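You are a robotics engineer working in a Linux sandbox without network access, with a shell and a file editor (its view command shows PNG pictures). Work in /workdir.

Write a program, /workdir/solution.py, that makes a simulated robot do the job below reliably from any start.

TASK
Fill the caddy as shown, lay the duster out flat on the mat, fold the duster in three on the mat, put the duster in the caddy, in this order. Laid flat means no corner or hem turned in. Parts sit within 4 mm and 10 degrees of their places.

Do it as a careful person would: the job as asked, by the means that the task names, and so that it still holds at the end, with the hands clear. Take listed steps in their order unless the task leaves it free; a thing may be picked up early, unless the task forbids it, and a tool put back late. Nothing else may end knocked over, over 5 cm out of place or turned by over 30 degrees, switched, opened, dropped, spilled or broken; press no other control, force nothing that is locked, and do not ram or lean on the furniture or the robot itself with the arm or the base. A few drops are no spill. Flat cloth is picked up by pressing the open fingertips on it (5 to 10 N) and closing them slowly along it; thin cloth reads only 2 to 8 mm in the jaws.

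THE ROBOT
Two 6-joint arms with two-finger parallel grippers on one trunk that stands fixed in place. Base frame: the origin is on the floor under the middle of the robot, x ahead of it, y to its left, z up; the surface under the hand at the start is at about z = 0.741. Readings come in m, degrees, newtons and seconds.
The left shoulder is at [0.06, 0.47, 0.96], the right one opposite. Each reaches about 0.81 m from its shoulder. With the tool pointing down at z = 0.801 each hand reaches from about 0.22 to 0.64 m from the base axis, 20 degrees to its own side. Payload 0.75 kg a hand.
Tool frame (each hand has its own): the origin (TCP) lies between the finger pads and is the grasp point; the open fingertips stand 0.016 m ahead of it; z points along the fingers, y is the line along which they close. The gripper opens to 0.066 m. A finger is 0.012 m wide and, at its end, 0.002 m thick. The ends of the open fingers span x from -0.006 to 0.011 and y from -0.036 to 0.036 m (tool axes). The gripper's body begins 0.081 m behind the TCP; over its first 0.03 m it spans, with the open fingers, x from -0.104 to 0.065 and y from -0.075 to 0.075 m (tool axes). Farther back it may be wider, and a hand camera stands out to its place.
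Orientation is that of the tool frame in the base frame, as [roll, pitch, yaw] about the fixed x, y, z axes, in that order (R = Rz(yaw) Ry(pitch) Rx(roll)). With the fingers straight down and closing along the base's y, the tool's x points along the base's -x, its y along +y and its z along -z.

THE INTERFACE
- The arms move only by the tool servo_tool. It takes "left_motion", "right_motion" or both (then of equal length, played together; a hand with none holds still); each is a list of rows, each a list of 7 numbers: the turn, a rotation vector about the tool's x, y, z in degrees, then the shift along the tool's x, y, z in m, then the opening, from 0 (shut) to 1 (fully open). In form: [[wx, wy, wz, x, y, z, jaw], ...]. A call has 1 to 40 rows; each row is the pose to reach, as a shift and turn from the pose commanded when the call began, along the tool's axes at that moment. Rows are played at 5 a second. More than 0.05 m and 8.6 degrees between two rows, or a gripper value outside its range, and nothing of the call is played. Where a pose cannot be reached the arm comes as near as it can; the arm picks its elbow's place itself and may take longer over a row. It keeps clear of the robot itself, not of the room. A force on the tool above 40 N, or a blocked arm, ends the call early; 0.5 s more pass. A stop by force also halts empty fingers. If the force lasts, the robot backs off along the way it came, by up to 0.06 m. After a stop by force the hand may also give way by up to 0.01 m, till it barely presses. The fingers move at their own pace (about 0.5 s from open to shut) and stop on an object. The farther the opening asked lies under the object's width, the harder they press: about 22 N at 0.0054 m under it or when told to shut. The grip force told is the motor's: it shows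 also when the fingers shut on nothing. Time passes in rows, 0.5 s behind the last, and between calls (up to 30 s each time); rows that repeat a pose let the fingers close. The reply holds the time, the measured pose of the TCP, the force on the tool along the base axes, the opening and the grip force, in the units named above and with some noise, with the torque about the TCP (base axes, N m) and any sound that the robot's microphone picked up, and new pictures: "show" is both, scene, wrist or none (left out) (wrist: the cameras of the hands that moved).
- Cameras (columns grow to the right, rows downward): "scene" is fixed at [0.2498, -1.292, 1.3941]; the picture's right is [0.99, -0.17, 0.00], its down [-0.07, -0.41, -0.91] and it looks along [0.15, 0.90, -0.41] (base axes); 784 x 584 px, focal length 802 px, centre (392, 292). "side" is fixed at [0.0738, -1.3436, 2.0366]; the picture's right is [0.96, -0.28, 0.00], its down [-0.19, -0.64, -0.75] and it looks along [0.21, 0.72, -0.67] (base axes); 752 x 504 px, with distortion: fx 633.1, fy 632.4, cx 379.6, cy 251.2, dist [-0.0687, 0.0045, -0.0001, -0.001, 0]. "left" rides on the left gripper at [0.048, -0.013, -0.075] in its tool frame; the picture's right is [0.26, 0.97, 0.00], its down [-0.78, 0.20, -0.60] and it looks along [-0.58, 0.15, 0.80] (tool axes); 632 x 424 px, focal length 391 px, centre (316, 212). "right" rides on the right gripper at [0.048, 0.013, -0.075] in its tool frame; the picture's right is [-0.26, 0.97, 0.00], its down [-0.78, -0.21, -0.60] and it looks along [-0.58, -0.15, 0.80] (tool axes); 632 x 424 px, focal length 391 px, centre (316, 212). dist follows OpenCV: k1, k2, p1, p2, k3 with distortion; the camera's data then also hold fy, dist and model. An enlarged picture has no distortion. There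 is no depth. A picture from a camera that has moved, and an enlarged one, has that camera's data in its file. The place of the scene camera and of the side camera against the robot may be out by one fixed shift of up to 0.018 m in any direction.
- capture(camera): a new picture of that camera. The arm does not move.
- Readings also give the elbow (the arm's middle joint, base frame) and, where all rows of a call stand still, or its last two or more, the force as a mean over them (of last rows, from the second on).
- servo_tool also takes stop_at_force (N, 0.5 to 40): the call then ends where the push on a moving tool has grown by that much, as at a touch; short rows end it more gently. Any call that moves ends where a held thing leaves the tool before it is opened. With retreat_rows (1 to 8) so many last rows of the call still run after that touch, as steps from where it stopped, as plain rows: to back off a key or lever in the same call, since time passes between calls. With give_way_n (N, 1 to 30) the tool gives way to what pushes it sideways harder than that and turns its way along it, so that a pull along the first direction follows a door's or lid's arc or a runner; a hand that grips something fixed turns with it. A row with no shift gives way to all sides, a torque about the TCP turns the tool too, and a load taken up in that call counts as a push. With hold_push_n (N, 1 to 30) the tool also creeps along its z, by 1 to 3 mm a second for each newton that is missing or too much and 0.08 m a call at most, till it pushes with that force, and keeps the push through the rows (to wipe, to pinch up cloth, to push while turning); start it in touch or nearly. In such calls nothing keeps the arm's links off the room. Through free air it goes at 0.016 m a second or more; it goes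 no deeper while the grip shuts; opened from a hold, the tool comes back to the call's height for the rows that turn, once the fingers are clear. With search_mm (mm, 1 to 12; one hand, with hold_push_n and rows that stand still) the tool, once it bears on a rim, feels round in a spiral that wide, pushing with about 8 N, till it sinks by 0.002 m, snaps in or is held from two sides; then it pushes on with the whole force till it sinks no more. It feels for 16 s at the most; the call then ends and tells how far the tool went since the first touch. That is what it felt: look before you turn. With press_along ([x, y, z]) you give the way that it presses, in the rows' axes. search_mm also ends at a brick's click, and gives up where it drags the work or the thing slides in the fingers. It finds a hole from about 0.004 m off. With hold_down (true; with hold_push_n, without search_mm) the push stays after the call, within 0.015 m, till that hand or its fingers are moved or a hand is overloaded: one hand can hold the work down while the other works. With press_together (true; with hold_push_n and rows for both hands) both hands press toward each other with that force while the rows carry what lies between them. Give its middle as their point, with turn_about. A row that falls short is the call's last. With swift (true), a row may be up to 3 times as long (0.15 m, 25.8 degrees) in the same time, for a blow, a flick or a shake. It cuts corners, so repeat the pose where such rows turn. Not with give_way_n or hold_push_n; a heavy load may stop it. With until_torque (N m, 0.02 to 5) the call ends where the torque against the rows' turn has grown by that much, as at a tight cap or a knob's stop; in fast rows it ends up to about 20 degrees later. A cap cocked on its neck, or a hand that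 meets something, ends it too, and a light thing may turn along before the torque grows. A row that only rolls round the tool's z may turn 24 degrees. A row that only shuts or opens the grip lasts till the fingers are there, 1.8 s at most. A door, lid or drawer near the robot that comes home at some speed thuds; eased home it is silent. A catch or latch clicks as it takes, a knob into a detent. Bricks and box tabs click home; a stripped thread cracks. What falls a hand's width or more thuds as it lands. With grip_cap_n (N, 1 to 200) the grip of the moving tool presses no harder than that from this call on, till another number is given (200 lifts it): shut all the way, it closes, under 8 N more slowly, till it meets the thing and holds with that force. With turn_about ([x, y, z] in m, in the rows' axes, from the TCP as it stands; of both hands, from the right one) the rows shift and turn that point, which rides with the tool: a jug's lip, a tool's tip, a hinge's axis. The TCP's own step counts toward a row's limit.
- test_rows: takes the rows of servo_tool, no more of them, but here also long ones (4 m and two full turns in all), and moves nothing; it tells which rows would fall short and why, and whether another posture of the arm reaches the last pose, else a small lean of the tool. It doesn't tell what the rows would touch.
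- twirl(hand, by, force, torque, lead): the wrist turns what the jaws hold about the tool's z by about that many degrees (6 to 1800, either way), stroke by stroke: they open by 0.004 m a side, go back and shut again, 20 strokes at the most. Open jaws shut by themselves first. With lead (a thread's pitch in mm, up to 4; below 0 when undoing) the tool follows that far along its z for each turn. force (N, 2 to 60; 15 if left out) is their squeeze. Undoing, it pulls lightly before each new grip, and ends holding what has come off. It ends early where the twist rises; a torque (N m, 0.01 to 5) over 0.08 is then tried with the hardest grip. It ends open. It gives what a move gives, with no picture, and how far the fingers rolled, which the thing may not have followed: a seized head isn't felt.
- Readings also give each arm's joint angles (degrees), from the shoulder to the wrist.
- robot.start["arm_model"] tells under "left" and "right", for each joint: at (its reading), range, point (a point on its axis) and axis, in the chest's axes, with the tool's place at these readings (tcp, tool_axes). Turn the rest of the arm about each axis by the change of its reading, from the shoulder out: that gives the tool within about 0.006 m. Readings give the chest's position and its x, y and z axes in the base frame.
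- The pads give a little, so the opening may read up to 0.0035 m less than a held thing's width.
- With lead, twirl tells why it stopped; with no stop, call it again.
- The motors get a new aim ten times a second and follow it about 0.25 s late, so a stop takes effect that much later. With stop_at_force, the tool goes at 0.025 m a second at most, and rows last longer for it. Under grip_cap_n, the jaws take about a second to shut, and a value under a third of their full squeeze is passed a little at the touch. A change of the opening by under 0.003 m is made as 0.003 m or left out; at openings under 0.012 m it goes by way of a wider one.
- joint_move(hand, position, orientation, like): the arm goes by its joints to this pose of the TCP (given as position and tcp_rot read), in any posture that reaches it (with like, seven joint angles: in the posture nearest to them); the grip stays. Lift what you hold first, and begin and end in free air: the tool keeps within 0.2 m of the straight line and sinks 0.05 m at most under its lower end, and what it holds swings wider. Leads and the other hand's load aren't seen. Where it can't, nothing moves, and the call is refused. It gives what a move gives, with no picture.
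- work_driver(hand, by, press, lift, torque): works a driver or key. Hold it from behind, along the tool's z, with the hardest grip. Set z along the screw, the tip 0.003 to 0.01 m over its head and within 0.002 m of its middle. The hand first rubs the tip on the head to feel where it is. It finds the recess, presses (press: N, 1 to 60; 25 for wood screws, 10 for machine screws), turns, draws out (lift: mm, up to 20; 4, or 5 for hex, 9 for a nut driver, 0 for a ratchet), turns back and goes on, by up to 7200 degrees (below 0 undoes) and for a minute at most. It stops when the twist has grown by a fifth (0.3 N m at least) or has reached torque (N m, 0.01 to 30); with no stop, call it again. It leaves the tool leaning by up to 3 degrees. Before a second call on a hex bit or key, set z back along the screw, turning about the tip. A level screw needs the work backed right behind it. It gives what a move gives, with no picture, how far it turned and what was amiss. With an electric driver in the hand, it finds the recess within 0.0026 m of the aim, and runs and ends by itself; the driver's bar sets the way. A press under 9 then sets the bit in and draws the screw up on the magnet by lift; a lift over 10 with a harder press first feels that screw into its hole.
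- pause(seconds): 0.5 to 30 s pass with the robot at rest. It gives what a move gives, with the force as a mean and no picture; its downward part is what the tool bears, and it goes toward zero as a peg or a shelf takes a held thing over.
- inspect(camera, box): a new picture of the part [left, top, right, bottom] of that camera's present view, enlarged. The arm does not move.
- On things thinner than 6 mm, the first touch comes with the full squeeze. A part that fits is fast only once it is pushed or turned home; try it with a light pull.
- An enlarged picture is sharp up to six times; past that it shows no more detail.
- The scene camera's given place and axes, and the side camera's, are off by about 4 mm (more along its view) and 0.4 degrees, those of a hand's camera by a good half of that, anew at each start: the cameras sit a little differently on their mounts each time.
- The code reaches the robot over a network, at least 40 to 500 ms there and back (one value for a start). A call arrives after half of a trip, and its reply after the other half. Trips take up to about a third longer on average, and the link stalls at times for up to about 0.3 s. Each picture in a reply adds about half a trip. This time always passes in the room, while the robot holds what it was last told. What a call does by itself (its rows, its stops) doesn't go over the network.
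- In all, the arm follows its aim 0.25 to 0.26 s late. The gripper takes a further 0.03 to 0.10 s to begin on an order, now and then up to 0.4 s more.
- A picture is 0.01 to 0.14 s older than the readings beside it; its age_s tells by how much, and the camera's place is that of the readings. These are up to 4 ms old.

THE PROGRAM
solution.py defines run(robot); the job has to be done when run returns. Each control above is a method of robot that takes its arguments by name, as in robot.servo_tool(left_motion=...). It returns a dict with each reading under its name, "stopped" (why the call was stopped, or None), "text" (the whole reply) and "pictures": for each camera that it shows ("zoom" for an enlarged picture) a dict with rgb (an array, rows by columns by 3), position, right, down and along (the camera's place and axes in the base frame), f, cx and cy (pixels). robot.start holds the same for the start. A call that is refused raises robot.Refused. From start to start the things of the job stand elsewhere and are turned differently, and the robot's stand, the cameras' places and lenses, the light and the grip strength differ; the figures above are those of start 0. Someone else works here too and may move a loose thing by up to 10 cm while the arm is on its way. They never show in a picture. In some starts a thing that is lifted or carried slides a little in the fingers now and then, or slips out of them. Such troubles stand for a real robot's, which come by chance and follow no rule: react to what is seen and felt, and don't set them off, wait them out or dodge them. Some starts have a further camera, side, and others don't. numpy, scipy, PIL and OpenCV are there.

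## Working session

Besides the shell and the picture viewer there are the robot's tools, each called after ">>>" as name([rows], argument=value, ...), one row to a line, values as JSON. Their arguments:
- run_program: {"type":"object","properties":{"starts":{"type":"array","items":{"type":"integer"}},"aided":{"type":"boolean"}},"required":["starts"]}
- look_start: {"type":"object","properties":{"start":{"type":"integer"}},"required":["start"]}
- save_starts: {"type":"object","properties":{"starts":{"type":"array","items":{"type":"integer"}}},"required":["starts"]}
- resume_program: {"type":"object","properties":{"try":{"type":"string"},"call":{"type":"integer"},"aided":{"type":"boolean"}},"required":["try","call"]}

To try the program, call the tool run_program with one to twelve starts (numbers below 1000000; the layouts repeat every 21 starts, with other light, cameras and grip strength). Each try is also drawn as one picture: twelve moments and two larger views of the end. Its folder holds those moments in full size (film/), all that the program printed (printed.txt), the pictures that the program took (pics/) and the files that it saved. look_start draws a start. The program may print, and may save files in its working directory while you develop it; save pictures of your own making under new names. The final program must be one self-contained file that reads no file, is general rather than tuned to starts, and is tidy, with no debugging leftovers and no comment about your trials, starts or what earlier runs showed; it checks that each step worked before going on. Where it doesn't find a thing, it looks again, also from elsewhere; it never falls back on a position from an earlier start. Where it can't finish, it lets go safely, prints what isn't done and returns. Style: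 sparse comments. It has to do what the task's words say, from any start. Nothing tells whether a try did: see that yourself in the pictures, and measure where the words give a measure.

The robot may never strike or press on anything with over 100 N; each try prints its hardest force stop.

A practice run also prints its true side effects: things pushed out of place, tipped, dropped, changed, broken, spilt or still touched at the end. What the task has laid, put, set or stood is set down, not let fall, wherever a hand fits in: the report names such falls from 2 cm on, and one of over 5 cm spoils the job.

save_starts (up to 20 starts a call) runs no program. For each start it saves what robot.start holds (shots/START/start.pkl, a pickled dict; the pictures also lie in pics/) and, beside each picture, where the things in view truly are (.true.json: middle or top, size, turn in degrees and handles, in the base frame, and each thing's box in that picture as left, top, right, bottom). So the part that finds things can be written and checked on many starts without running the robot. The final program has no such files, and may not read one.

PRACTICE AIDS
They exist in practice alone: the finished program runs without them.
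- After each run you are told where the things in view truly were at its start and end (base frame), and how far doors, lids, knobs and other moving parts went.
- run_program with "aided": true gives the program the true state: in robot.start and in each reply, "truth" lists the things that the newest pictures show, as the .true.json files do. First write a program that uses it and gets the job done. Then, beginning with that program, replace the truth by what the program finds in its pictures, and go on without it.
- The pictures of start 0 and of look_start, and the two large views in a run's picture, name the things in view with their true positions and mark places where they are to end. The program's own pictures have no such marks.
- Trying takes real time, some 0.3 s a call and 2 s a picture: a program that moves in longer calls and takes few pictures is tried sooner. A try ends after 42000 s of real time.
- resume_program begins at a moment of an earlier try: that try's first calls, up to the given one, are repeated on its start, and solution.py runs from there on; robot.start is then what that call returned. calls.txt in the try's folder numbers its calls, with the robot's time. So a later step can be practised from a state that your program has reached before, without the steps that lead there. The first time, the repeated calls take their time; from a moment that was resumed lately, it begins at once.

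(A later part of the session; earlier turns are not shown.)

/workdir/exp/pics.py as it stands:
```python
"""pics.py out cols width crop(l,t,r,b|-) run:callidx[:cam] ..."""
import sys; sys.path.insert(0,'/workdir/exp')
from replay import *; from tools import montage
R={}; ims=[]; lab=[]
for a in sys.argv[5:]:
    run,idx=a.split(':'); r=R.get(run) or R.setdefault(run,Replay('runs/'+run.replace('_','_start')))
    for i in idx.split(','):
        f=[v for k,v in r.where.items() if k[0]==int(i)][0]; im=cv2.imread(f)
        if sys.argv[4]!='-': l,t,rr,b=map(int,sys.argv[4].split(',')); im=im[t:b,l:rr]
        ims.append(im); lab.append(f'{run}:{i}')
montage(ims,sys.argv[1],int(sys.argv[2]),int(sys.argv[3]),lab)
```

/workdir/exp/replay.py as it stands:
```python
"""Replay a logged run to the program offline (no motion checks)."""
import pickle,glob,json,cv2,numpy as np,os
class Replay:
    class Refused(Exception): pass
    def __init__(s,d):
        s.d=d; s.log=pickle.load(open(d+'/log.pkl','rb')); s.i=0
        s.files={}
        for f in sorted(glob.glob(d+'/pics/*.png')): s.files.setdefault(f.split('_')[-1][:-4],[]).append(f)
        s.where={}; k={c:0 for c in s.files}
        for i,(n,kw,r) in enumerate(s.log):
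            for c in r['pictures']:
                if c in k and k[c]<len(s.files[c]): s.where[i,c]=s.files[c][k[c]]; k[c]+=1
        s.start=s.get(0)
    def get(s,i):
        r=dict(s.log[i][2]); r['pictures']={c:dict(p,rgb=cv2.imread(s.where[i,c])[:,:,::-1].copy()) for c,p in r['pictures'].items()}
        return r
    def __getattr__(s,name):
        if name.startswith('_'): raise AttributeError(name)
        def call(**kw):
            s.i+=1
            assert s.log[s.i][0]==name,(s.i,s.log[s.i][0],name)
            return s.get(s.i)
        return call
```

```bash
cd /workdir && cat > /tmp/a.py <<'E'
import glob,re
for d in sorted(glob.glob('runs/017_start*')):
    inj=''
    for l in open(d+'/notes.txt'):
        if 'inject' in l: inj=','.join(l.split()[3:5])
        if 'TRY' in l:
            if 'OUT' in l:
                st=re.findall(r'([dsf])(\d+)\((\S+),(\S+),(\S+)\|(\S+)\)',l); k=[i for i,s in enumerate(st) if s[0]=='s']
                ends=[st[j-1] for j in k[1:]]+[st[-1]]
                print(d[-2:],l.split()[3][:3],inj.ljust(7),'touch',','.join(st[k[0]-1][2:5]),'|',' '.join(','.join(e[2:5]) for e in ends),'true',round(float(re.search(r'\((0\.\d+), .tilt',l)[1])*1e3-770))
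            inj=''
E
python3 /tmp/a.py
```

```text
42 dar -2.5,0  touch -1.8,3.7,0.9 | -3.0,-0.9,1.1 0.1,-0.3,0.1 -0.9,-0.7,0.1 1.4,-0.1,-1.9 -3.3,-0.6,-1.8 true -4
42 dar         touch 0.6,2.6,-3.5 | -1.5,-0.8,-4.7 -0.7,0.2,-6.9 -2.0,-0.2,-7.2 1.1,0.7,-7.7 -5.6,-1.9,-8.0 true -10
43 dar 0,2.5   touch 0.9,2.9,-0.4 | -0.6,-3.0,-2.8 0.4,-1.2,-5.3 -0.1,-1.3,-5.4 2.0,-0.4,-5.8 -1.4,-1.1,-6.0 true -9
43 pal 0,-2.5  touch -0.3,3.3,-2.9 | -1.9,0.4,-4.9 0.5,1.1,-5.2 -3.3,-1.0,-5.5 1.4,0.1,-6.4 -3.3,0.0,-6.4 true -10
43 pal         touch -0.8,3.4,0.8 | -1.3,-0.7,0.7 0.7,-1.5,-1.3 -1.2,-2.3,-1.5 0.3,-1.1,-6.5 -3.9,-1.7,-7.1 true -10
43 pal         touch 0.6,3.9,-0.1 | -0.7,1.3,0.2 3.1,-0.3,-2.5 -1.8,-0.5,-2.9 0.9,0.9,-7.0 -3.9,0.1,-7.2 true -10
43 pal 0,-2.5  touch 0.4,2.3,-0.8 | -0.8,-1.6,-3.2 -0.7,-1.4,-5.6 -1.6,-1.9,-5.6 1.0,-0.7,-6.2 -2.3,-1.3,-6.2 true -9
46 dar         touch 1.5,3.4,-3.4 | 0.8,-0.1,-3.9 0.1,0.5,-8.1 -0.9,0.1,-8.0 1.3,0.6,-8.7 -3.0,0.1,-9.1 true -9
46 dar         touch -0.1,2.6,-3.4 | -1.8,1.4,-9.0 0.6,1.9,-9.2 -1.7,0.6,-9.2 2.6,1.5,-10.1 -1.4,1.1,-10.3 true -10
46 dar -2,-2   touch 1.8,2.7,-2.3 | -0.7,1.3,-4.0 -0.2,0.6,-7.2 -0.2,0.1,-7.3 3.5,1.1,-7.3 -2.7,-1.3,-8.0 true -9
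46 pal 2.5,0   touch 1.9,2.2,-2.3 | -1.3,0.3,-5.0 -1.0,0.4,-8.0 -1.4,0.1,-8.1 1.7,0.8,-8.3 -2.5,-0.6,-8.6 true -8
46 cor -2.5,0  touch -1.1,6.0,1.9 | -1.8,2.3,1.7 -0.5,-0.0,0.4 -3.1,-1.5,0.1 2.0,-0.3,-1.4 -2.6,-1.3,-1.5 true -4
46 cor         touch 0.9,6.2,-1.7 | 0.5,0.5,-2.2 2.4,-0.3,-4.0 0.3,-1.1,-5.5 2.8,2.0,-8.5 -1.5,-0.9,-9.2 true -11
46 cor         touch 2.4,6.2,-2.8 | 1.5,-0.8,-3.8 1.8,-1.2,-5.3 -0.6,-2.1,-5.9 1.9,-0.1,-9.4 -1.4,-1.3,-9.8 true -11
46 cor -2.5,0  touch -0.4,7.3,2.1 | -1.9,2.7,1.7 -0.2,3.5,0.6 -2.2,2.0,0.2 1.3,2.1,-1.8 -3.8,0.8,-2.3 true -4
46 bee         touch 2.1,7.2,4.5 | 1.5,-2.2,2.8 2.7,-3.4,2.2 -0.5,-3.0,1.7 5.4,-1.2,-1.3 6.2,-1.5,-2.9 4.2,-0.5,-5.1 true -10
46 bee         touch 0.8,6.4,-1.6 | -2.8,-3.0,-11.4 -2.5,-2.7,-11.5 -2.5,-2.5,-11.5 true -20
47 dar 2.5,0   touch -2.5,2.1,-3.7 | -3.0,1.3,-7.8 -2.4,1.2,-8.3 -2.8,0.9,-8.2 -1.3,1.3,-8.5 -4.6,0.3,-8.7 true -8
47 dar         touch 1.1,3.3,-4.3 | 0.3,0.9,-6.3 1.5,1.5,-8.5 0.3,1.3,-8.3 2.8,2.3,-8.8 -2.3,0.7,-9.4 true -9
47 pal         touch -1.5,2.9,-2.6 | -1.2,0.2,-3.5 -1.3,0.7,-6.4 -5.4,-0.3,-8.8 1.1,3.2,-9.4 -4.9,1.0,-9.6 true -10
47 cor 0,2.5   touch -1.6,4.5,0.0 | -1.3,-4.8,-1.2 -1.1,-4.9,-2.1 -3.1,-3.5,-2.1 2.2,-3.5,-3.4 -6.1,-2.2,-3.0 true -2
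48 dar -2.5,0  touch 1.2,3.4,1.9 | 2.3,-0.7,0.8 1.9,-0.7,-3.2 -0.2,-1.9,-3.4 3.0,-1.2,-3.9 -1.5,-2.9,-3.8 true -9
48 dar         touch -0.2,3.3,1.7 | -0.0,-0.9,0.7 0.8,-0.4,-1.9 -1.1,-0.6,-3.1 0.7,1.1,-4.6 -1.9,0.4,-4.3 true -9
48 dar         touch 0.8,4.5,2.0 | 1.0,-1.2,1.4 0.5,0.5,-3.2 -1.5,-0.5,-3.1 1.5,0.0,-3.6 -2.2,-0.4,-3.7 true -10
48 pal 0,2.5   touch 0.8,3.2,0.9 | -0.2,1.2,0.5 1.0,1.7,0.1 -0.0,0.7,-0.1 2.7,0.3,-0.4 -0.4,-0.1,-0.7 true -5
48 pal         touch 0.4,4.1,2.4 | -1.1,-0.7,0.7 0.6,-0.3,-1.6 -2.7,-0.9,-3.6 1.2,0.5,-4.9 -3.5,-1.5,-4.9 true -9
48 pal         touch 0.6,1.5,-2.6 | -1.4,0.7,-4.9 -0.5,0.7,-4.9 -3.4,-0.1,-4.9 -1.0,0.5,-5.9 -3.8,-0.4,-5.9 true -10
48 pal 0,2.5   touch -0.4,4.7,3.6 | -1.1,1.5,3.1 -0.2,1.8,2.4 -1.1,1.5,2.5 1.1,0.3,1.5 -2.3,0.6,1.4 true -5
49 dar         touch 0.3,3.7,2.2 | -0.7,-1.1,0.7 1.6,-0.7,-0.2 -1.7,-1.6,-0.6 2.0,-1.5,-2.1 -4.7,-1.6,-2.9 true -6
49 dar         touch -0.3,4.3,-1.6 | 0.3,0.3,-3.9 -0.0,0.5,-6.3 -2.3,-0.3,-6.0 1.4,1.0,-6.6 -3.4,0.0,-6.9 true -9
50 dar 0,-2.5  touch 0.8,3.0,-2.7 | -0.6,2.7,-5.4 3.3,2.4,-6.6 0.2,1.3,-6.8 3.7,2.0,-7.5 -1.9,1.5,-7.7 true -9
50 dar         touch 1.5,3.9,-2.7 | -0.3,1.0,-6.5 1.5,1.3,-7.6 -1.9,0.2,-8.0 1.9,1.3,-8.5 -2.9,0.3,-8.5 true -9
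51 dar 2,2     touch -0.2,2.6,-3.5 | -0.2,-1.3,-5.1 2.2,-0.4,-7.4 -0.5,-1.5,-8.8 4.2,1.0,-9.0 -0.9,-1.1,-9.2 true -9
58 dar -2,-2   touch 1.5,2.6,0.5 | -0.1,1.4,0.4 -1.9,0.6,-5.3 -1.8,0.6,-5.4 2.6,2.4,-5.7 -2.8,0.9,-5.7 true -9
58 dar         touch 0.5,3.7,-0.7 | -0.7,0.4,-3.6 0.3,1.1,-5.4 -1.3,0.2,-5.7 2.5,1.4,-5.7 -1.8,0.5,-6.2 true -9
58 dar         touch -1.7,3.2,-0.1 | -3.0,-0.1,-0.4 -1.9,0.3,-5.7 -3.8,-0.3,-5.9 0.6,1.2,-6.0 -3.8,0.0,-6.3 true -9
58 dar -2,-2   touch -0.6,3.7,2.2 | -0.2,1.0,1.7 1.2,1.1,-1.2 -3.2,-1.2,-5.0 2.4,1.1,-5.2 -2.7,-0.4,-5.6 true -9
58 dar         touch 1.4,3.6,2.0 | 1.0,0.4,-1.4 0.8,1.2,-5.5 -1.2,0.1,-5.5 4.2,2.4,-5.4 -0.1,1.7,-5.6 true -9
58 dar         touch -0.3,2.9,-0.1 | -1.0,-0.7,-0.5 0.4,-0.9,-4.8 -2.2,-0.9,-5.6 2.6,0.9,-5.6 -2.7,-0.1,-5.8 true -9
58 dar -2,-2   touch 0.7,4.3,1.7 | 0.1,3.0,1.7 0.8,3.0,0.2 -1.5,1.1,-0.0 0.6,2.1,-5.1 -3.3,1.6,-5.0 true -9
58 pal         touch 0.2,4.0,-1.2 | 0.3,-0.5,-1.8 0.2,0.3,-5.9 -1.1,-0.4,-6.0 1.7,0.9,-6.0 -3.1,-0.6,-6.2 true -9
58 cor -2.5,0  touch -1.2,6.2,3.1 | -2.6,1.5,3.1 0.0,-0.3,2.5 -2.1,-1.8,2.3 3.2,-0.3,0.5 -3.3,-0.7,-0.1 true -4
59 oil -2,-2   touch 1.1,6.6,-3.1 | 0.3,1.5,-3.8 -1.2,0.3,-10.7 -1.0,0.2,-11.0 2.9,1.6,-11.1 -2.7,0.5,-11.5 true -13
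59 oil         touch 0.2,5.6,-3.2 | 0.2,0.1,-4.7 -0.4,-1.4,-11.5 -2.2,-1.1,-11.6 2.5,1.2,-12.2 -4.9,-0.5,-13.0 true -14
59 pal -2.5,0  touch 1.6,3.2,-1.8 | 1.6,0.3,-2.6 -0.5,-0.4,-7.4 -0.3,-0.3,-7.5 2.1,0.9,-7.7 -1.6,-0.3,-7.8 true -8
59 bee 0,-2.5  touch 0.0,7.1,6.3 | -1.7,-3.0,4.3 1.7,-3.8,-1.1 1.9,-3.7,-1.1 1.1,-3.1,-1.2 true 0
```

```bash
cd /workdir && for s in 45 47 51 58; do echo == $s; sed -n '/checkpoint filled/,$p' runs/017_start$s/notes.txt | grep -v "view \|carried\|checkpoint" | sed 's/Traceback.*File/../' | cut -c1-210 | tail -22; done
```

```text
== 45
[392 t=492] pinch [(0.0008, 33.3)]
[399 t=504] see 0.826 1.0 [0.2769 0.2757] [([0.369, -0.1 ]), ([0.541, 0.235]), ([0.278, 0.157])]
[399 t=504]  duster [[0.278, 0.16, 0.749], [0.368, -0.097, 0.754], [0.564, 0.049, 0.744], [0.541, 0.238, 0.746]] 0.84 0.778
[401 t=508] corner [0.2779 0.1573] -28 [(([-0.001, -0.001]), -22)]
[402 t=508] corner [0.3687 -0.1001] 72 [(([0., 0.]), 75)]
[410 t=523] pinch [(0.0015, 22.5), (0.0018, 20.8)]
[413 t=533] STOPPED stopped in row 1 (right hand): the force on the tool passed its limit at 40 N (the readings are from after the stop); the commanded pose is now the me
[418 t=541] see 0.979 1.0 [0.2861 0.2844] [([0.282, -0.128]), ([0.556, -0.128]), ([0.552, 0.146]), ([0.275, 0.141])]
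[418 t=541]  duster [[0.276, 0.143, 0.75], [0.283, -0.13, 0.751], [0.559, -0.127, 0.746], [0.553, 0.15, 0.746]] 1.0 0.751
[420 t=546] corner [0.2754 0.1413] -41 [(([-0.002, -0.002]), -33)]
[421 t=546] corner [0.2816 -0.1277] 44 [(([-0.001, 0. ]), 42)]
[428 t=558] pinch [(0.0013, 33.0), (0.001, 32.6)]
[429 t=558] pinched duster [[0.28, 0.137, 0.756], [0.286, -0.122, 0.764], [0.55, -0.123, 0.746], [0.542, 0.155, 0.746]] 0.98 0.764
[431 t=559] pulled duster [[0.276, 0.124, 0.761], [0.276, -0.12, 0.768], [0.549, -0.123, 0.745], [0.535, 0.157, 0.746]] 0.99 0.768
[433 t=563] top duster [[0.48, 0.121, 0.899], [0.476, -0.117, 0.895], [0.549, -0.123, 0.746], [0.535, 0.156, 0.746]] 0.41 0.899
[435 t=566] out duster [[0.553, 0.123, 0.827], [0.551, -0.117, 0.829], [0.549, -0.122, 0.744], [0.535, 0.156, 0.745]] 0.43 0.829
[442 t=577] see 0.355 1.0 [0.295 0.1047] [([0.448, -0.129]), ([0.537, -0.134]), ([0.541, 0.156]), ([0.448, 0.138])]
[442 t=577]  duster [[0.454, 0.136, 0.756], [0.471, -0.117, 0.754], [0.548, -0.12, 0.744], [0.528, 0.158, 0.744]] 0.38 0.763
[443 t=577] folded duster [[0.454, 0.136, 0.756], [0.471, -0.117, 0.754], [0.548, -0.12, 0.744], [0.528, 0.158, 0.744]] 0.38 0.763
[449 t=588] pinch [(0.0, 13.5)]
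[449 t=588] CRASH .. "solution.py", line 1563, in stow raise Mishap("the folded duster could not be picked up") <run_path>.Mishap: the folded duster could not be picked up 
[449 t=588] end
== 47
[397 t=553] see 0.966 1.0 [0.2966 0.2836] [([0.37, 0.21]), ([0.642, 0.16 ]), ([0.687, 0.434]), ([0.398, 0.465])]
[397 t=553]  duster [[0.411, 0.464, 0.741], [0.379, 0.205, 0.744], [0.656, 0.151, 0.741], [0.681, 0.429, 0.762]] 0.98 0.762
[399 t=557] corner [0.3703 0.2095] 30 [(([-0.002, -0.001]), 30)]
[404 t=565] pinch [(0.001, 27.2)]
[411 t=576] see 0.989 1.0 [0.2909 0.2864] [([0.368, -0.102]), ([0.605, 0.01 ]), ([0.484, 0.259]), ([0.232, 0.138])]
[411 t=576]  duster [[0.24, 0.136, 0.744], [0.366, -0.1, 0.758], [0.617, 0.005, 0.744], [0.495, 0.257, 0.744]] 1.0 0.758
[413 t=581] corner [0.2323 0.138 ] -16 [(([-0.002, 0.003]), -19)]
[414 t=581] corner [0.3684 -0.1019] 84 [(([-0.002, 0. ]), 83)]
[423 t=593] pinch [(0.0, 22.3), (0.0017, 30.3)]
[426 t=596] corner [0.2299 0.1411] -17 [(([-0.005, -0.016]), -16)]
[434 t=606] pinch [(0.0, 21.3)]
[437 t=609] corner [0.2253 0.125 ] -17 [(([0. , -0.002]), -14)]
[445 t=620] pinch [(0.0, 23.3)]
[446 t=621] MISHAP the duster's corner could not be picked up
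[450 t=626] see 0.982 1.0 [0.2919 0.2852] [([0.227, 0.122]), ([0.602, 0.001]), ([0.477, 0.247])]
[450 t=626]  duster [[0.235, 0.12, 0.744], [0.368, -0.11, 0.758], [0.614, -0.004, 0.744], [0.489, 0.246, 0.744]] 1.0 0.758
[450 t=626] CRASH ddle+[0.01,0.05],(0.17,0.19))); stage=2 ~~~~~~~~^^^^^^^^^^^^^^^^^^^^^^^^^^^^^^^^^^^^^^^^^ File "solution.py", line 1526, in spread self.take_near_corners(outline) ~~~~~~~~~~~~~~~~~~~~~~^^^^^^^
[450 t=626] end
== 51
[419 t=495]  duster [[0.413, 0.481, 0.741], [0.462, 0.26, 0.746], [0.633, 0.311, 0.742], [0.626, 0.48, 0.742]] 0.51 0.786
[421 t=498] corner [0.4612 0.2579] 59 [(([0.002, 0. ]), 63)]
[429 t=508] pinch [(0.0, 16.4)]
[432 t=510] corner [0.4633 0.2583] 61 [(([-0. , 0.001]), 59)]
[440 t=519] pinch [(0.0, 16.6)]
[443 t=521] corner [0.4628 0.2591] 60 [(([0.001, -0. ]), 60)]
[449 t=530] pinch [(0.0, 16.1)]
[450 t=530] MISHAP the duster's corner could not be picked up
[453 t=534] see 0.457 0.9 [0.2267 0.2162] [([0.462, 0.257]), ([0.63 , 0.305]), ([0.572, 0.467]), ([0.414, 0.473])]
[453 t=534]  duster [[0.413, 0.481, 0.741], [0.462, 0.26, 0.746], [0.633, 0.311, 0.742], [0.626, 0.48, 0.742]] 0.51 0.786
[455 t=538] corner [0.4621 0.2573] 60 [(([0.002, 0.001]), 63)]
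[463 t=547] pinch [(0.0, 17.1)]
[466 t=549] corner [0.464 0.2587] 61 [(([-0., -0.]), 61)]
[472 t=557] pinch [(0.0, 16.6)]
[475 t=559] corner [0.4636 0.2585] 61 [(([0.012, -0.006]), 72)]
[481 t=567] pinch [(0.0, 15.6)]
[482 t=568] MISHAP the duster's corner could not be picked up
[486 t=572] see 0.092 0.53 [0.1731 0.0625] [([0.469, 0.254]), ([0.631, 0.307])]
[486 t=572]  duster [[0.413, 0.483, 0.741], [0.469, 0.255, 0.747], [0.633, 0.311, 0.742], [0.626, 0.48, 0.742]] 0.52 0.786
[487 t=572] folded duster [[0.413, 0.483, 0.741], [0.469, 0.255, 0.747], [0.633, 0.311, 0.742], [0.626, 0.48, 0.742]] 0.52 0.786
[487 t=572] CRASH .. "solution.py", line 1368, in level_tool raise Mishap(f"the duster is out of the {arm.name} hand's reach") <run_path>.Mishap: the duster is out of the right hand's reach 
[487 t=572] end
== 58
[509 t=811] corner [0.5554 0.3141] 61 [(([0.002, -0.001]), 63)]
[515 t=822] pinch [(0.0016, 29.9)]
[522 t=835] see 0.882 1.0 [0.2756 0.2756] [([0.47 , -0.101]), ([0.683, -0.013]), ([0.607, 0.25 ]), ([0.358, 0.149])]
[522 t=835]  duster [[0.361, 0.149, 0.749], [0.469, -0.099, 0.758], [0.692, -0.017, 0.744], [0.614, 0.251, 0.747]] 0.92 0.767
[524 t=840] corner [0.3582 0.1487] -23 [(([-0. , 0.001]), -17)]
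[525 t=840] corner [0.4703 -0.1008] 83 [(([0.001, 0.002]), 83)]
[529 t=854] pinch [(0.0013, 29.5), (0.0016, 19.6)]
[537 t=873] see 0.965 1.0 [0.2832 0.2821] [([0.381, -0.131]), ([0.648, -0.131]), ([0.645, 0.141]), ([0.376, 0.137])]
[537 t=873]  duster [[0.377, 0.137, 0.752], [0.38, -0.133, 0.759], [0.654, -0.138, 0.744], [0.65, 0.141, 0.747]] 1.0 0.759
[539 t=878] corner [0.3759 0.1371] -51 [(([0. , 0.003]), -56)]
[540 t=878] corner [0.3813 -0.1306] 47 [(([0.002, -0.006]), 56)]
[544 t=897] pinch [(0.0016, 24.9), (0.0019, 7.6)]
[545 t=897] pinched duster [[0.379, 0.125, 0.769], [0.384, -0.128, 0.776], [0.635, -0.134, 0.744], [0.636, 0.146, 0.746]] 0.97 0.776
[547 t=900] pulled duster [[0.277, 0.116, 0.77], [0.275, -0.113, 0.778], [0.538, -0.133, 0.744], [0.535, 0.147, 0.747]] 0.99 0.778
[549 t=905] top duster [[0.476, 0.115, 0.909], [0.475, -0.116, 0.914], [0.538, -0.133, 0.744], [0.535, 0.147, 0.746]] 0.36 0.914
[551 t=908] out duster [[0.545, 0.115, 0.839], [0.541, -0.118, 0.841], [0.538, -0.133, 0.744], [0.535, 0.147, 0.747]] 0.44 0.841
[558 t=922] see 0.33 1.0 [0.2914 0.097 ] [([0.452, -0.132]), ([0.544, -0.133]), ([0.539, 0.157]), ([0.453, 0.146])]
[558 t=922]  duster [[0.452, 0.137, 0.761], [0.451, -0.125, 0.756], [0.539, -0.131, 0.744], [0.535, 0.147, 0.744]] 0.34 0.761
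[559 t=922] folded duster [[0.452, 0.137, 0.761], [0.451, -0.125, 0.756], [0.539, -0.131, 0.744], [0.535, 0.147, 0.744]] 0.34 0.761
[565 t=936] pinch [(0.0, 23.0)]
[565 t=936] CRASH .. "solution.py", line 1563, in stow raise Mishap("the folded duster could not be picked up") <run_path>.Mishap: the folded duster could not be picked up 
[565 t=936] end
```

```bash
cd /workdir && for s in 42 48 43 49 44 50 46 59; do echo == $s $((s%6)); grep "pinch \|hung\|above\|end duster\|folded duster" runs/017_start$s/notes.txt | tail -5 | sed 's/duster//' | cut -c1-150; done; A=""; for s in 42 48 43 49 44 50 46 59; do h=$(grep "hung" runs/017_start$s/notes.txt | sed 's/\[\([0-9]*\).*/\1/'); e=$(grep "end duster" runs/017_start$s/notes.txt | sed 's/\[\([0-9]*\).*/\1/'); A="$A 017_$s:$h,$e"; done; python3 exp/pics.py /tmp/m.png 4 440 - $A
```

```text
== 42 0
[451 t=550] folded  [[0.443, 0.132, 0.755], [0.459, -0.133, 0.767], [0.531, -0.136, 0.744], [0.521, 0.143, 0.744]] 0.35 0.767
[456 t=559] pinch [(0.0022, 7.7)]
[459 t=563] hung  [[0.401, -0.11, 0.857], [0.389, -0.128, 1.112], [0.483, -0.195, 1.028], [0.388, -0.136, 0.797]] 0.13 1.123
[461 t=570] above  [[0.561, -0.39, 0.799], [0.571, -0.428, 1.059], [0.56, -0.537, 0.965], [0.528, -0.411, 0.747]] 0.12 1.062
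[467 t=585] end  [[0.573, -0.399, 0.761], [0.317, -0.415, 0.764], [0.371, -0.483, 0.747], [0.522, -0.403, 0.751]] 0.35 0.774
== 48 0
[565 t=654] folded  [[0.427, 0.145, 0.754], [0.461, -0.121, 0.757], [0.531, -0.104, 0.744], [0.503, 0.169, 0.744]] 0.36 0.763
[570 t=663] pinch [(0.0024, 32.9)]
[573 t=667] hung  [[0.464, -0.067, 0.87], [0.408, -0.114, 1.13], [0.459, -0.163, 1.017], [0.408, -0.07, 0.816]] 0.12 1.13
[575 t=674] above  [[0.584, -0.348, 0.807], [0.536, -0.392, 1.07], [0.517, -0.452, 0.964], [0.548, -0.341, 0.75]] 0.11 1.07
[581 t=688] end  [[0.528, -0.368, 0.753], [0.294, -0.418, 0.771], [0.356, -0.401, 0.747], [0.535, -0.366, 0.747]] 0.38 0.796
== 43 1
[504 t=641] folded  [[0.449, 0.131, 0.753], [0.461, -0.125, 0.754], [0.533, -0.126, 0.744], [0.523, 0.154, 0.744]] 0.37 0.761
[509 t=652] pinch [(0.002, 24.2)]
[512 t=656] hung  [[0.393, -0.099, 0.86], [0.408, -0.113, 1.125], [0.502, -0.151, 1.024], [0.394, -0.128, 0.803]] 0.11 1.125
[514 t=663] above  [[0.469, -0.341, 0.8], [0.51, -0.381, 1.066], [0.565, -0.453, 0.969], [0.458, -0.373, 0.747]] 0.12 1.066
[520 t=678] end  [[0.517, -0.346, 0.759], [0.261, -0.396, 0.769], [0.291, -0.471, 0.747], [0.456, -0.352, 0.746]] 0.34 0.778
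== 49 1
[495 t=702] folded  [[0.453, 0.135, 0.754], [0.463, -0.136, 0.765], [0.547, -0.133, 0.744], [0.53, 0.146, 0.744]] 0.35 0.765
[504 t=718] pinch [(0.0022, 6.2)]
[507 t=722] hung  [[0.381, -0.142, 0.853], [0.405, -0.116, 1.124], [0.494, -0.135, 1.018], [0.409, -0.144, 0.802]] 0.1 1.124
[509 t=730] above  [[0.54, -0.395, 0.791], [0.579, -0.419, 1.064], [0.633, -0.495, 0.954], [0.535, -0.422, 0.747]] 0.12 1.064
[515 t=747] end  [[0.545, -0.405, 0.775], [0.342, -0.398, 0.758], [0.428, -0.468, 0.763], [0.537, -0.424, 0.747]] 0.35 0.781
== 44 2
[400 t=458] folded  [[0.44, 0.134, 0.758], [0.452, -0.134, 0.753], [0.528, -0.127, 0.744], [0.523, 0.153, 0.744]] 0.36 0.764
[406 t=468] pinch [(0.0019, 28.8)]
[409 t=472] hung  [[0.405, -0.093, 0.858], [0.395, -0.115, 1.126], [0.466, -0.168, 1.015], [0.394, -0.119, 0.8]] 0.11 1.128
[411 t=479] above  [[0.519, -0.32, 0.792], [0.551, -0.37, 1.061], [0.574, -0.465, 0.959], [0.481, -0.359, 0.747]] 0.12 1.061
[417 t=492] end  [[0.541, -0.328, 0.776], [0.29, -0.363, 0.762], [0.32, -0.422, 0.747], [0.486, -0.337, 0.747]] 0.36 0.782
== 50 2
[410 t=583] folded  [[0.446, 0.143, 0.759], [0.461, -0.128, 0.76], [0.54, -0.121, 0.744], [0.528, 0.159, 0.744]] 0.36 0.763
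[416 t=595] pinch [(0.0023, 3.4)]
[419 t=599] hung  [[0.429, -0.086, 0.842], [0.398, -0.112, 1.11], [0.489, -0.161, 1.02], [0.406, -0.106, 0.799]] 0.11 1.12
[421 t=607] above  [[0.595, -0.353, 0.778], [0.608, -0.4, 1.047], [0.666, -0.499, 0.96], [0.55, -0.403, 0.747]] 0.12 1.047
[427 t=623] end  [[0.591, -0.376, 0.747], [0.382, -0.417, 0.765], [0.444, -0.498, 0.747], [0.551, -0.4, 0.75]] 0.32 0.788
== 46 4
[762 t=1102] folded  [[0.5, 0.167, 0.744], [0.479, -0.102, 0.744], [0.428, -0.093, 0.744], [0.388, 0.182, 0.744]] 0.59 0.759
[768 t=1112] pinch [(0.0016, 24.0)]
[771 t=1117] hung  [[0.373, -0.103, 0.834], [0.379, -0.061, 1.073], [0.28, -0.199, 0.977], [0.311, -0.061, 0.788]] 0.14 1.117
[773 t=1124] above  [[0.623, -0.326, 0.768], [0.604, -0.318, 0.982], [0.635, -0.368, 0.916], [0.586, -0.268, 0.747]] 0.15 1.056
[779 t=1140] end  [[0.578, -0.325, 0.75], [0.402, -0.362, 0.754], [0.485, -0.391, 0.747], [0.556, -0.282, 0.746]] 0.36 0.811
== 59 5
[451 t=562] folded  [[0.469, 0.114, 0.753], [0.443, -0.142, 0.767], [0.511, -0.177, 0.744], [0.537, 0.102, 0.744]] 0.37 0.767
[457 t=571] pinch [(0.0017, 33.3)]
[460 t=575] hung  [[0.406, -0.13, 0.834], [0.391, -0.125, 1.096], [0.462, -0.2, 1.019], [0.364, -0.153, 0.799]] 0.12 1.115
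[462 t=582] above  [[0.573, -0.377, 0.774], [0.608, -0.413, 1.021], [0.605, -0.523, 0.962], [0.504, -0.408, 0.747]] 0.11 1.032
[468 t=597] end  [[0.579, -0.389, 0.751], [0.354, -0.401, 0.763], [0.434, -0.511, 0.747], [0.501, -0.402, 0.746]] 0.31 0.79
```

View /tmp/m.png

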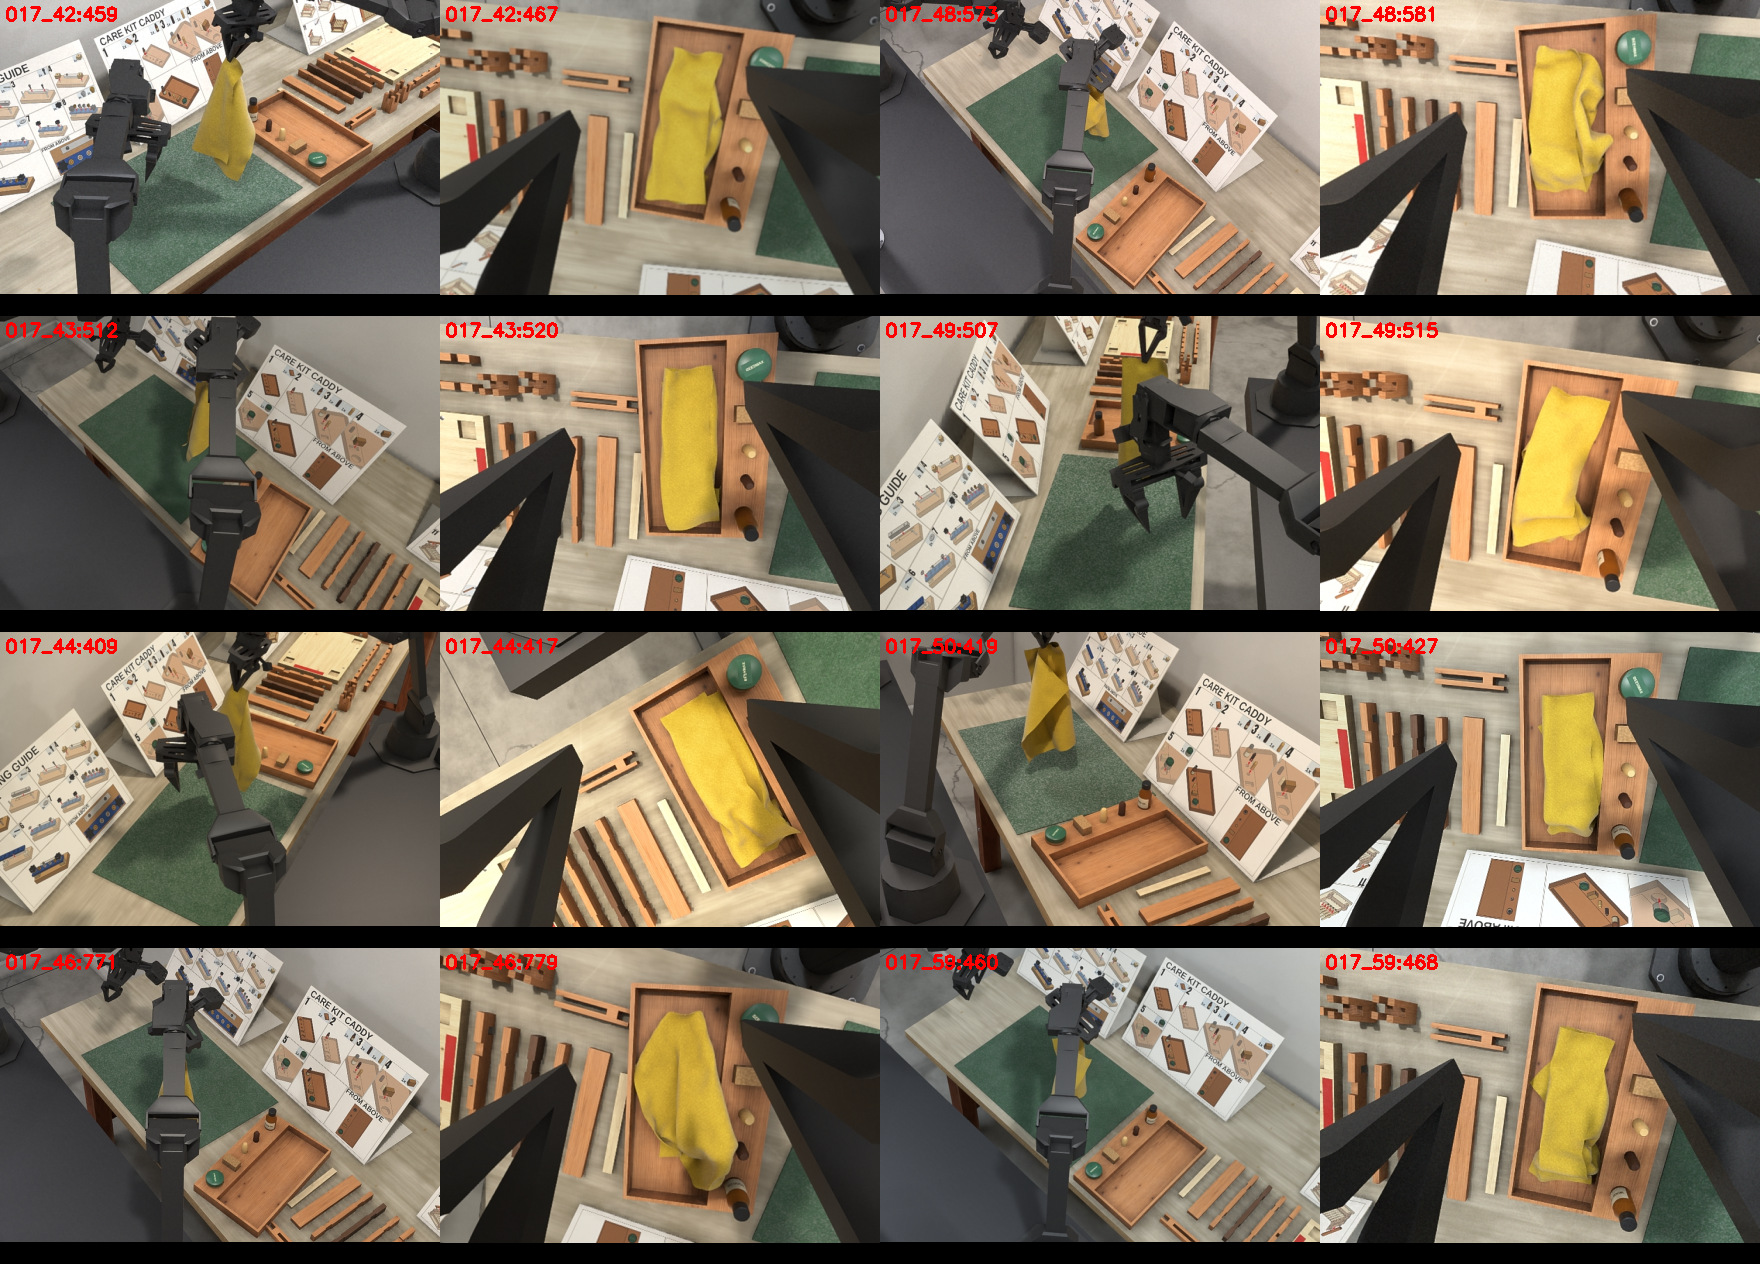

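```bash
cd /workdir && for s in 42 43 44 46 48 49 50 59; do echo == $s; sed -n '/checkpoint filled/,$p' runs/017_start$s/notes.txt | grep "pinch \|pinched\|pulled\|top dus\|MISHAP\|STOPPED\|  duster" | sed 's/duster//; s/^\[[0-9]* t=[0-9]*\] //' | tr -d '[](),' | cut -c1-125 | head -n -2 | tail -n +2; done
```

```text
== 42
pinch 0.0014 23.0
  0.289 0.141 0.743 0.411 -0.097 0.758 0.664 0.001 0.744 0.548 0.256 0.741 1.0 0.758
MISHAP the 's corner is not where it was
  0.289 0.141 0.743 0.411 -0.097 0.758 0.664 0.001 0.744 0.548 0.256 0.741 1.0 0.758
MISHAP the 's corner is not where it was
  0.289 0.141 0.743 0.411 -0.097 0.758 0.664 0.001 0.744 0.548 0.256 0.741 1.0 0.758
pinch 0.0014 23.1 0.0018 21.0
  0.321 0.132 0.748 0.331 -0.128 0.758 0.602 -0.152 0.744 0.601 0.127 0.744 0.99 0.762
STOPPED stopped in row 3 left hand: the held thing left the tool; the commanded pose is now the measured one
pinch 0.0 0.0 0.0018 13.9
pinch 0.0017 23.1
pinched  0.322 0.121 0.771 0.34 -0.121 0.774 0.586 -0.133 0.744 0.575 0.147 0.744 0.98 0.774
pulled  0.27 0.118 0.776 0.277 -0.124 0.776 0.535 -0.133 0.744 0.522 0.147 0.744 1.0 0.776
top  0.469 0.121 0.913 0.476 -0.123 0.912 0.535 -0.133 0.744 0.523 0.147 0.744 0.38 0.913
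== 43
pinch 0.001 24.5
  0.275 0.157 0.749 0.371 -0.097 0.755 0.59 -0.028 0.744 0.534 0.245 0.747 0.9 0.767
pinch 0.0016 21.0 0.0014 22.3
  0.28 0.136 0.75 0.28 -0.133 0.754 0.557 -0.135 0.744 0.555 0.142 0.747 1.0 0.754
pinch 0.0016 23.7 0.0014 23.5
pinched  0.284 0.126 0.772 0.285 -0.122 0.775 0.54 -0.131 0.744 0.534 0.149 0.746 0.98 0.775
pulled  0.269 0.118 0.776 0.274 -0.117 0.777 0.537 -0.125 0.744 0.523 0.154 0.746 1.0 0.777
top  0.47 0.12 0.915 0.475 -0.114 0.915 0.537 -0.125 0.744 0.523 0.154 0.746 0.37 0.915
== 44
pinch 0.0013 28.7
  0.266 0.158 0.749 0.366 -0.097 0.754 0.56 0.059 0.744 0.524 0.249 0.746 0.85 0.775
pinch 0.0017 16.5 0.0015 19.1
  0.277 0.138 0.752 0.279 -0.134 0.752 0.556 -0.124 0.745 0.542 0.154 0.746 1.0 0.755
pinch 0.0017 24.4 0.0015 17.7
pinched  0.281 0.127 0.778 0.285 -0.125 0.774 0.541 -0.126 0.745 0.528 0.154 0.746 0.98 0.778
pulled  0.272 0.12 0.779 0.276 -0.118 0.777 0.54 -0.125 0.744 0.523 0.155 0.746 0.99 0.779
top  0.471 0.117 0.917 0.477 -0.12 0.914 0.542 -0.124 0.746 0.522 0.154 0.746 0.36 0.917
== 46
pinch 0.0012 22.6
  0.27 0.177 0.739 0.401 -0.056 0.757 0.648 0.06 0.744 0.516 0.307 0.744 1.0 0.757
pinch 0.0 12.8 0.0016 16.5
pinch 0.0013 22.9
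  0.329 0.178 0.756 0.331 -0.079 0.757 0.607 -0.088 0.744 0.593 0.193 0.744 0.99 0.758
pinch 0.0016 14.6 0.0016 16.8
pinched  0.332 0.171 0.772 0.337 -0.072 0.771 0.59 -0.081 0.744 0.578 0.2 0.744 0.98 0.772
pulled  0.28 0.169 0.776 0.284 -0.072 0.776 0.55 -0.076 0.744 0.53 0.204 0.744 1.0 0.776
top  0.479 0.17 0.916 0.481 -0.072 0.913 0.554 -0.077 0.744 0.527 0.202 0.744 0.37 0.916
MISHAP the  is out of the right hand's reach
  0.531 0.188 0.747 0.537 -0.078 0.757 0.554 -0.077 0.744 0.526 0.202 0.744 0.49 0.762
pinch 0.0018 6.0 0.0019 15.5
  0.52 0.183 0.744 0.505 -0.085 0.744 0.428 -0.083 0.744 0.398 0.195 0.744 0.65 0.755
pinch 0.0019 20.9 0.0018 21.0
  0.509 0.186 0.744 0.503 -0.082 0.744 0.433 -0.072 0.744 0.388 0.202 0.744 0.65 0.757
pinch 0.0022 23.3 0.0016 22.7
  0.516 0.184 0.744 0.486 -0.074 0.744 0.44 -0.067 0.744 0.4 0.206 0.744 0.63 0.756
pinch 0.0022 22.7 0.0095 21.6
  0.507 0.174 0.744 0.466 -0.083 0.744 0.417 -0.079 0.744 0.4 0.201 0.744 0.62 0.756
pinch 0.0022 23.5 0.0025 9.2
  0.5 0.176 0.744 0.483 -0.092 0.744 0.424 -0.082 0.744 0.399 0.196 0.744 0.61 0.756
pinch 0.0016 22.3 0.003 5.8
== 48
pinch 0.0014 33.1
  0.267 0.154 0.749 0.366 -0.101 0.755 0.56 0.052 0.744 0.526 0.243 0.746 0.85 0.774
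pinch 0.0012 32.5 0.0014 33.4
  0.274 0.137 0.751 0.279 -0.133 0.758 0.554 -0.134 0.744 0.547 0.144 0.746 1.0 0.758
pinch 0.0017 31.2 0.0017 27.1
pinched  0.278 0.127 0.768 0.284 -0.124 0.777 0.536 -0.129 0.744 0.529 0.149 0.746 0.97 0.777
pulled  0.269 0.122 0.771 0.276 -0.121 0.78 0.534 -0.122 0.744 0.515 0.157 0.746 0.98 0.78
top  0.471 0.119 0.913 0.479 -0.123 0.913 0.534 -0.122 0.744 0.515 0.157 0.746 0.35 0.913
== 49
pinch 0.0004 32.6
pinch 0.0014 33.1
  0.296 0.144 0.744 0.407 -0.102 0.765 0.664 -0.015 0.744 0.56 0.245 0.741 1.0 0.765
STOPPED stopped in row 3 left hand: the held thing left the tool; the commanded pose is now the measured one
pinch 0.0 19.4 0.0014 30.7
pinch 0.0016 27.8
  0.316 0.137 0.746 0.319 -0.131 0.759 0.598 -0.137 0.744 0.595 0.142 0.744 1.0 0.759
pinch 0.0014 32.8 0.0017 21.7
pinched  0.323 0.129 0.76 0.326 -0.124 0.775 0.577 -0.14 0.744 0.579 0.139 0.744 0.99 0.775
pulled  0.281 0.118 0.764 0.29 -0.121 0.778 0.545 -0.133 0.744 0.533 0.147 0.744 1.0 0.778
top  0.48 0.121 0.899 0.49 -0.12 0.915 0.548 -0.133 0.744 0.53 0.146 0.744 0.36 0.915
== 50
pinch 0.0012 22.6
  0.299 0.158 0.744 0.414 -0.09 0.753 0.673 0.014 0.744 0.558 0.27 0.742 1.0 0.753
pinch 0.0 10.5 0.0016 23.1
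pinch 0.0016 23.0
  0.327 0.131 0.762 0.334 -0.132 0.757 0.61 -0.134 0.744 0.59 0.147 0.745 1.0 0.762
pinch 0.0016 23.0 0.0016 23.1
pinched  0.328 0.121 0.77 0.34 -0.124 0.772 0.594 -0.127 0.744 0.581 0.153 0.745 0.99 0.772
pulled  0.277 0.124 0.775 0.283 -0.119 0.775 0.545 -0.12 0.744 0.528 0.161 0.745 1.0 0.775
top  0.478 0.123 0.911 0.483 -0.12 0.911 0.545 -0.12 0.744 0.528 0.161 0.745 0.38 0.911
== 59
pinch 0.0012 24.6
  0.291 0.132 0.743 0.399 -0.109 0.758 0.654 -0.02 0.744 0.549 0.237 0.741 1.0 0.758
pinch 0.0012 32.6 0.0017 22.5
  0.322 0.129 0.749 0.318 -0.131 0.756 0.564 -0.184 0.744 0.602 0.092 0.744 0.95 0.763
pinch 0.0012 29.9 0.0017 25.2
  0.328 0.132 0.749 0.326 -0.144 0.755 0.604 -0.158 0.744 0.607 0.119 0.744 1.0 0.755
STOPPED stopped in row 3 left hand: the held thing left the tool; the commanded pose is now the measured one
pinch 0.0 16.2 0.0017 25.9
pinch 0.0012 33.2
pinched  0.32 0.109 0.755 0.334 -0.135 0.778 0.584 -0.157 0.744 0.578 0.122 0.744 0.97 0.778
pulled  0.272 0.12 0.761 0.27 -0.124 0.779 0.525 -0.168 0.744 0.54 0.111 0.744 1.0 0.779
top  0.472 0.117 0.897 0.469 -0.124 0.921 0.529 -0.168 0.744 0.535 0.111 0.744 0.37 0.921
```

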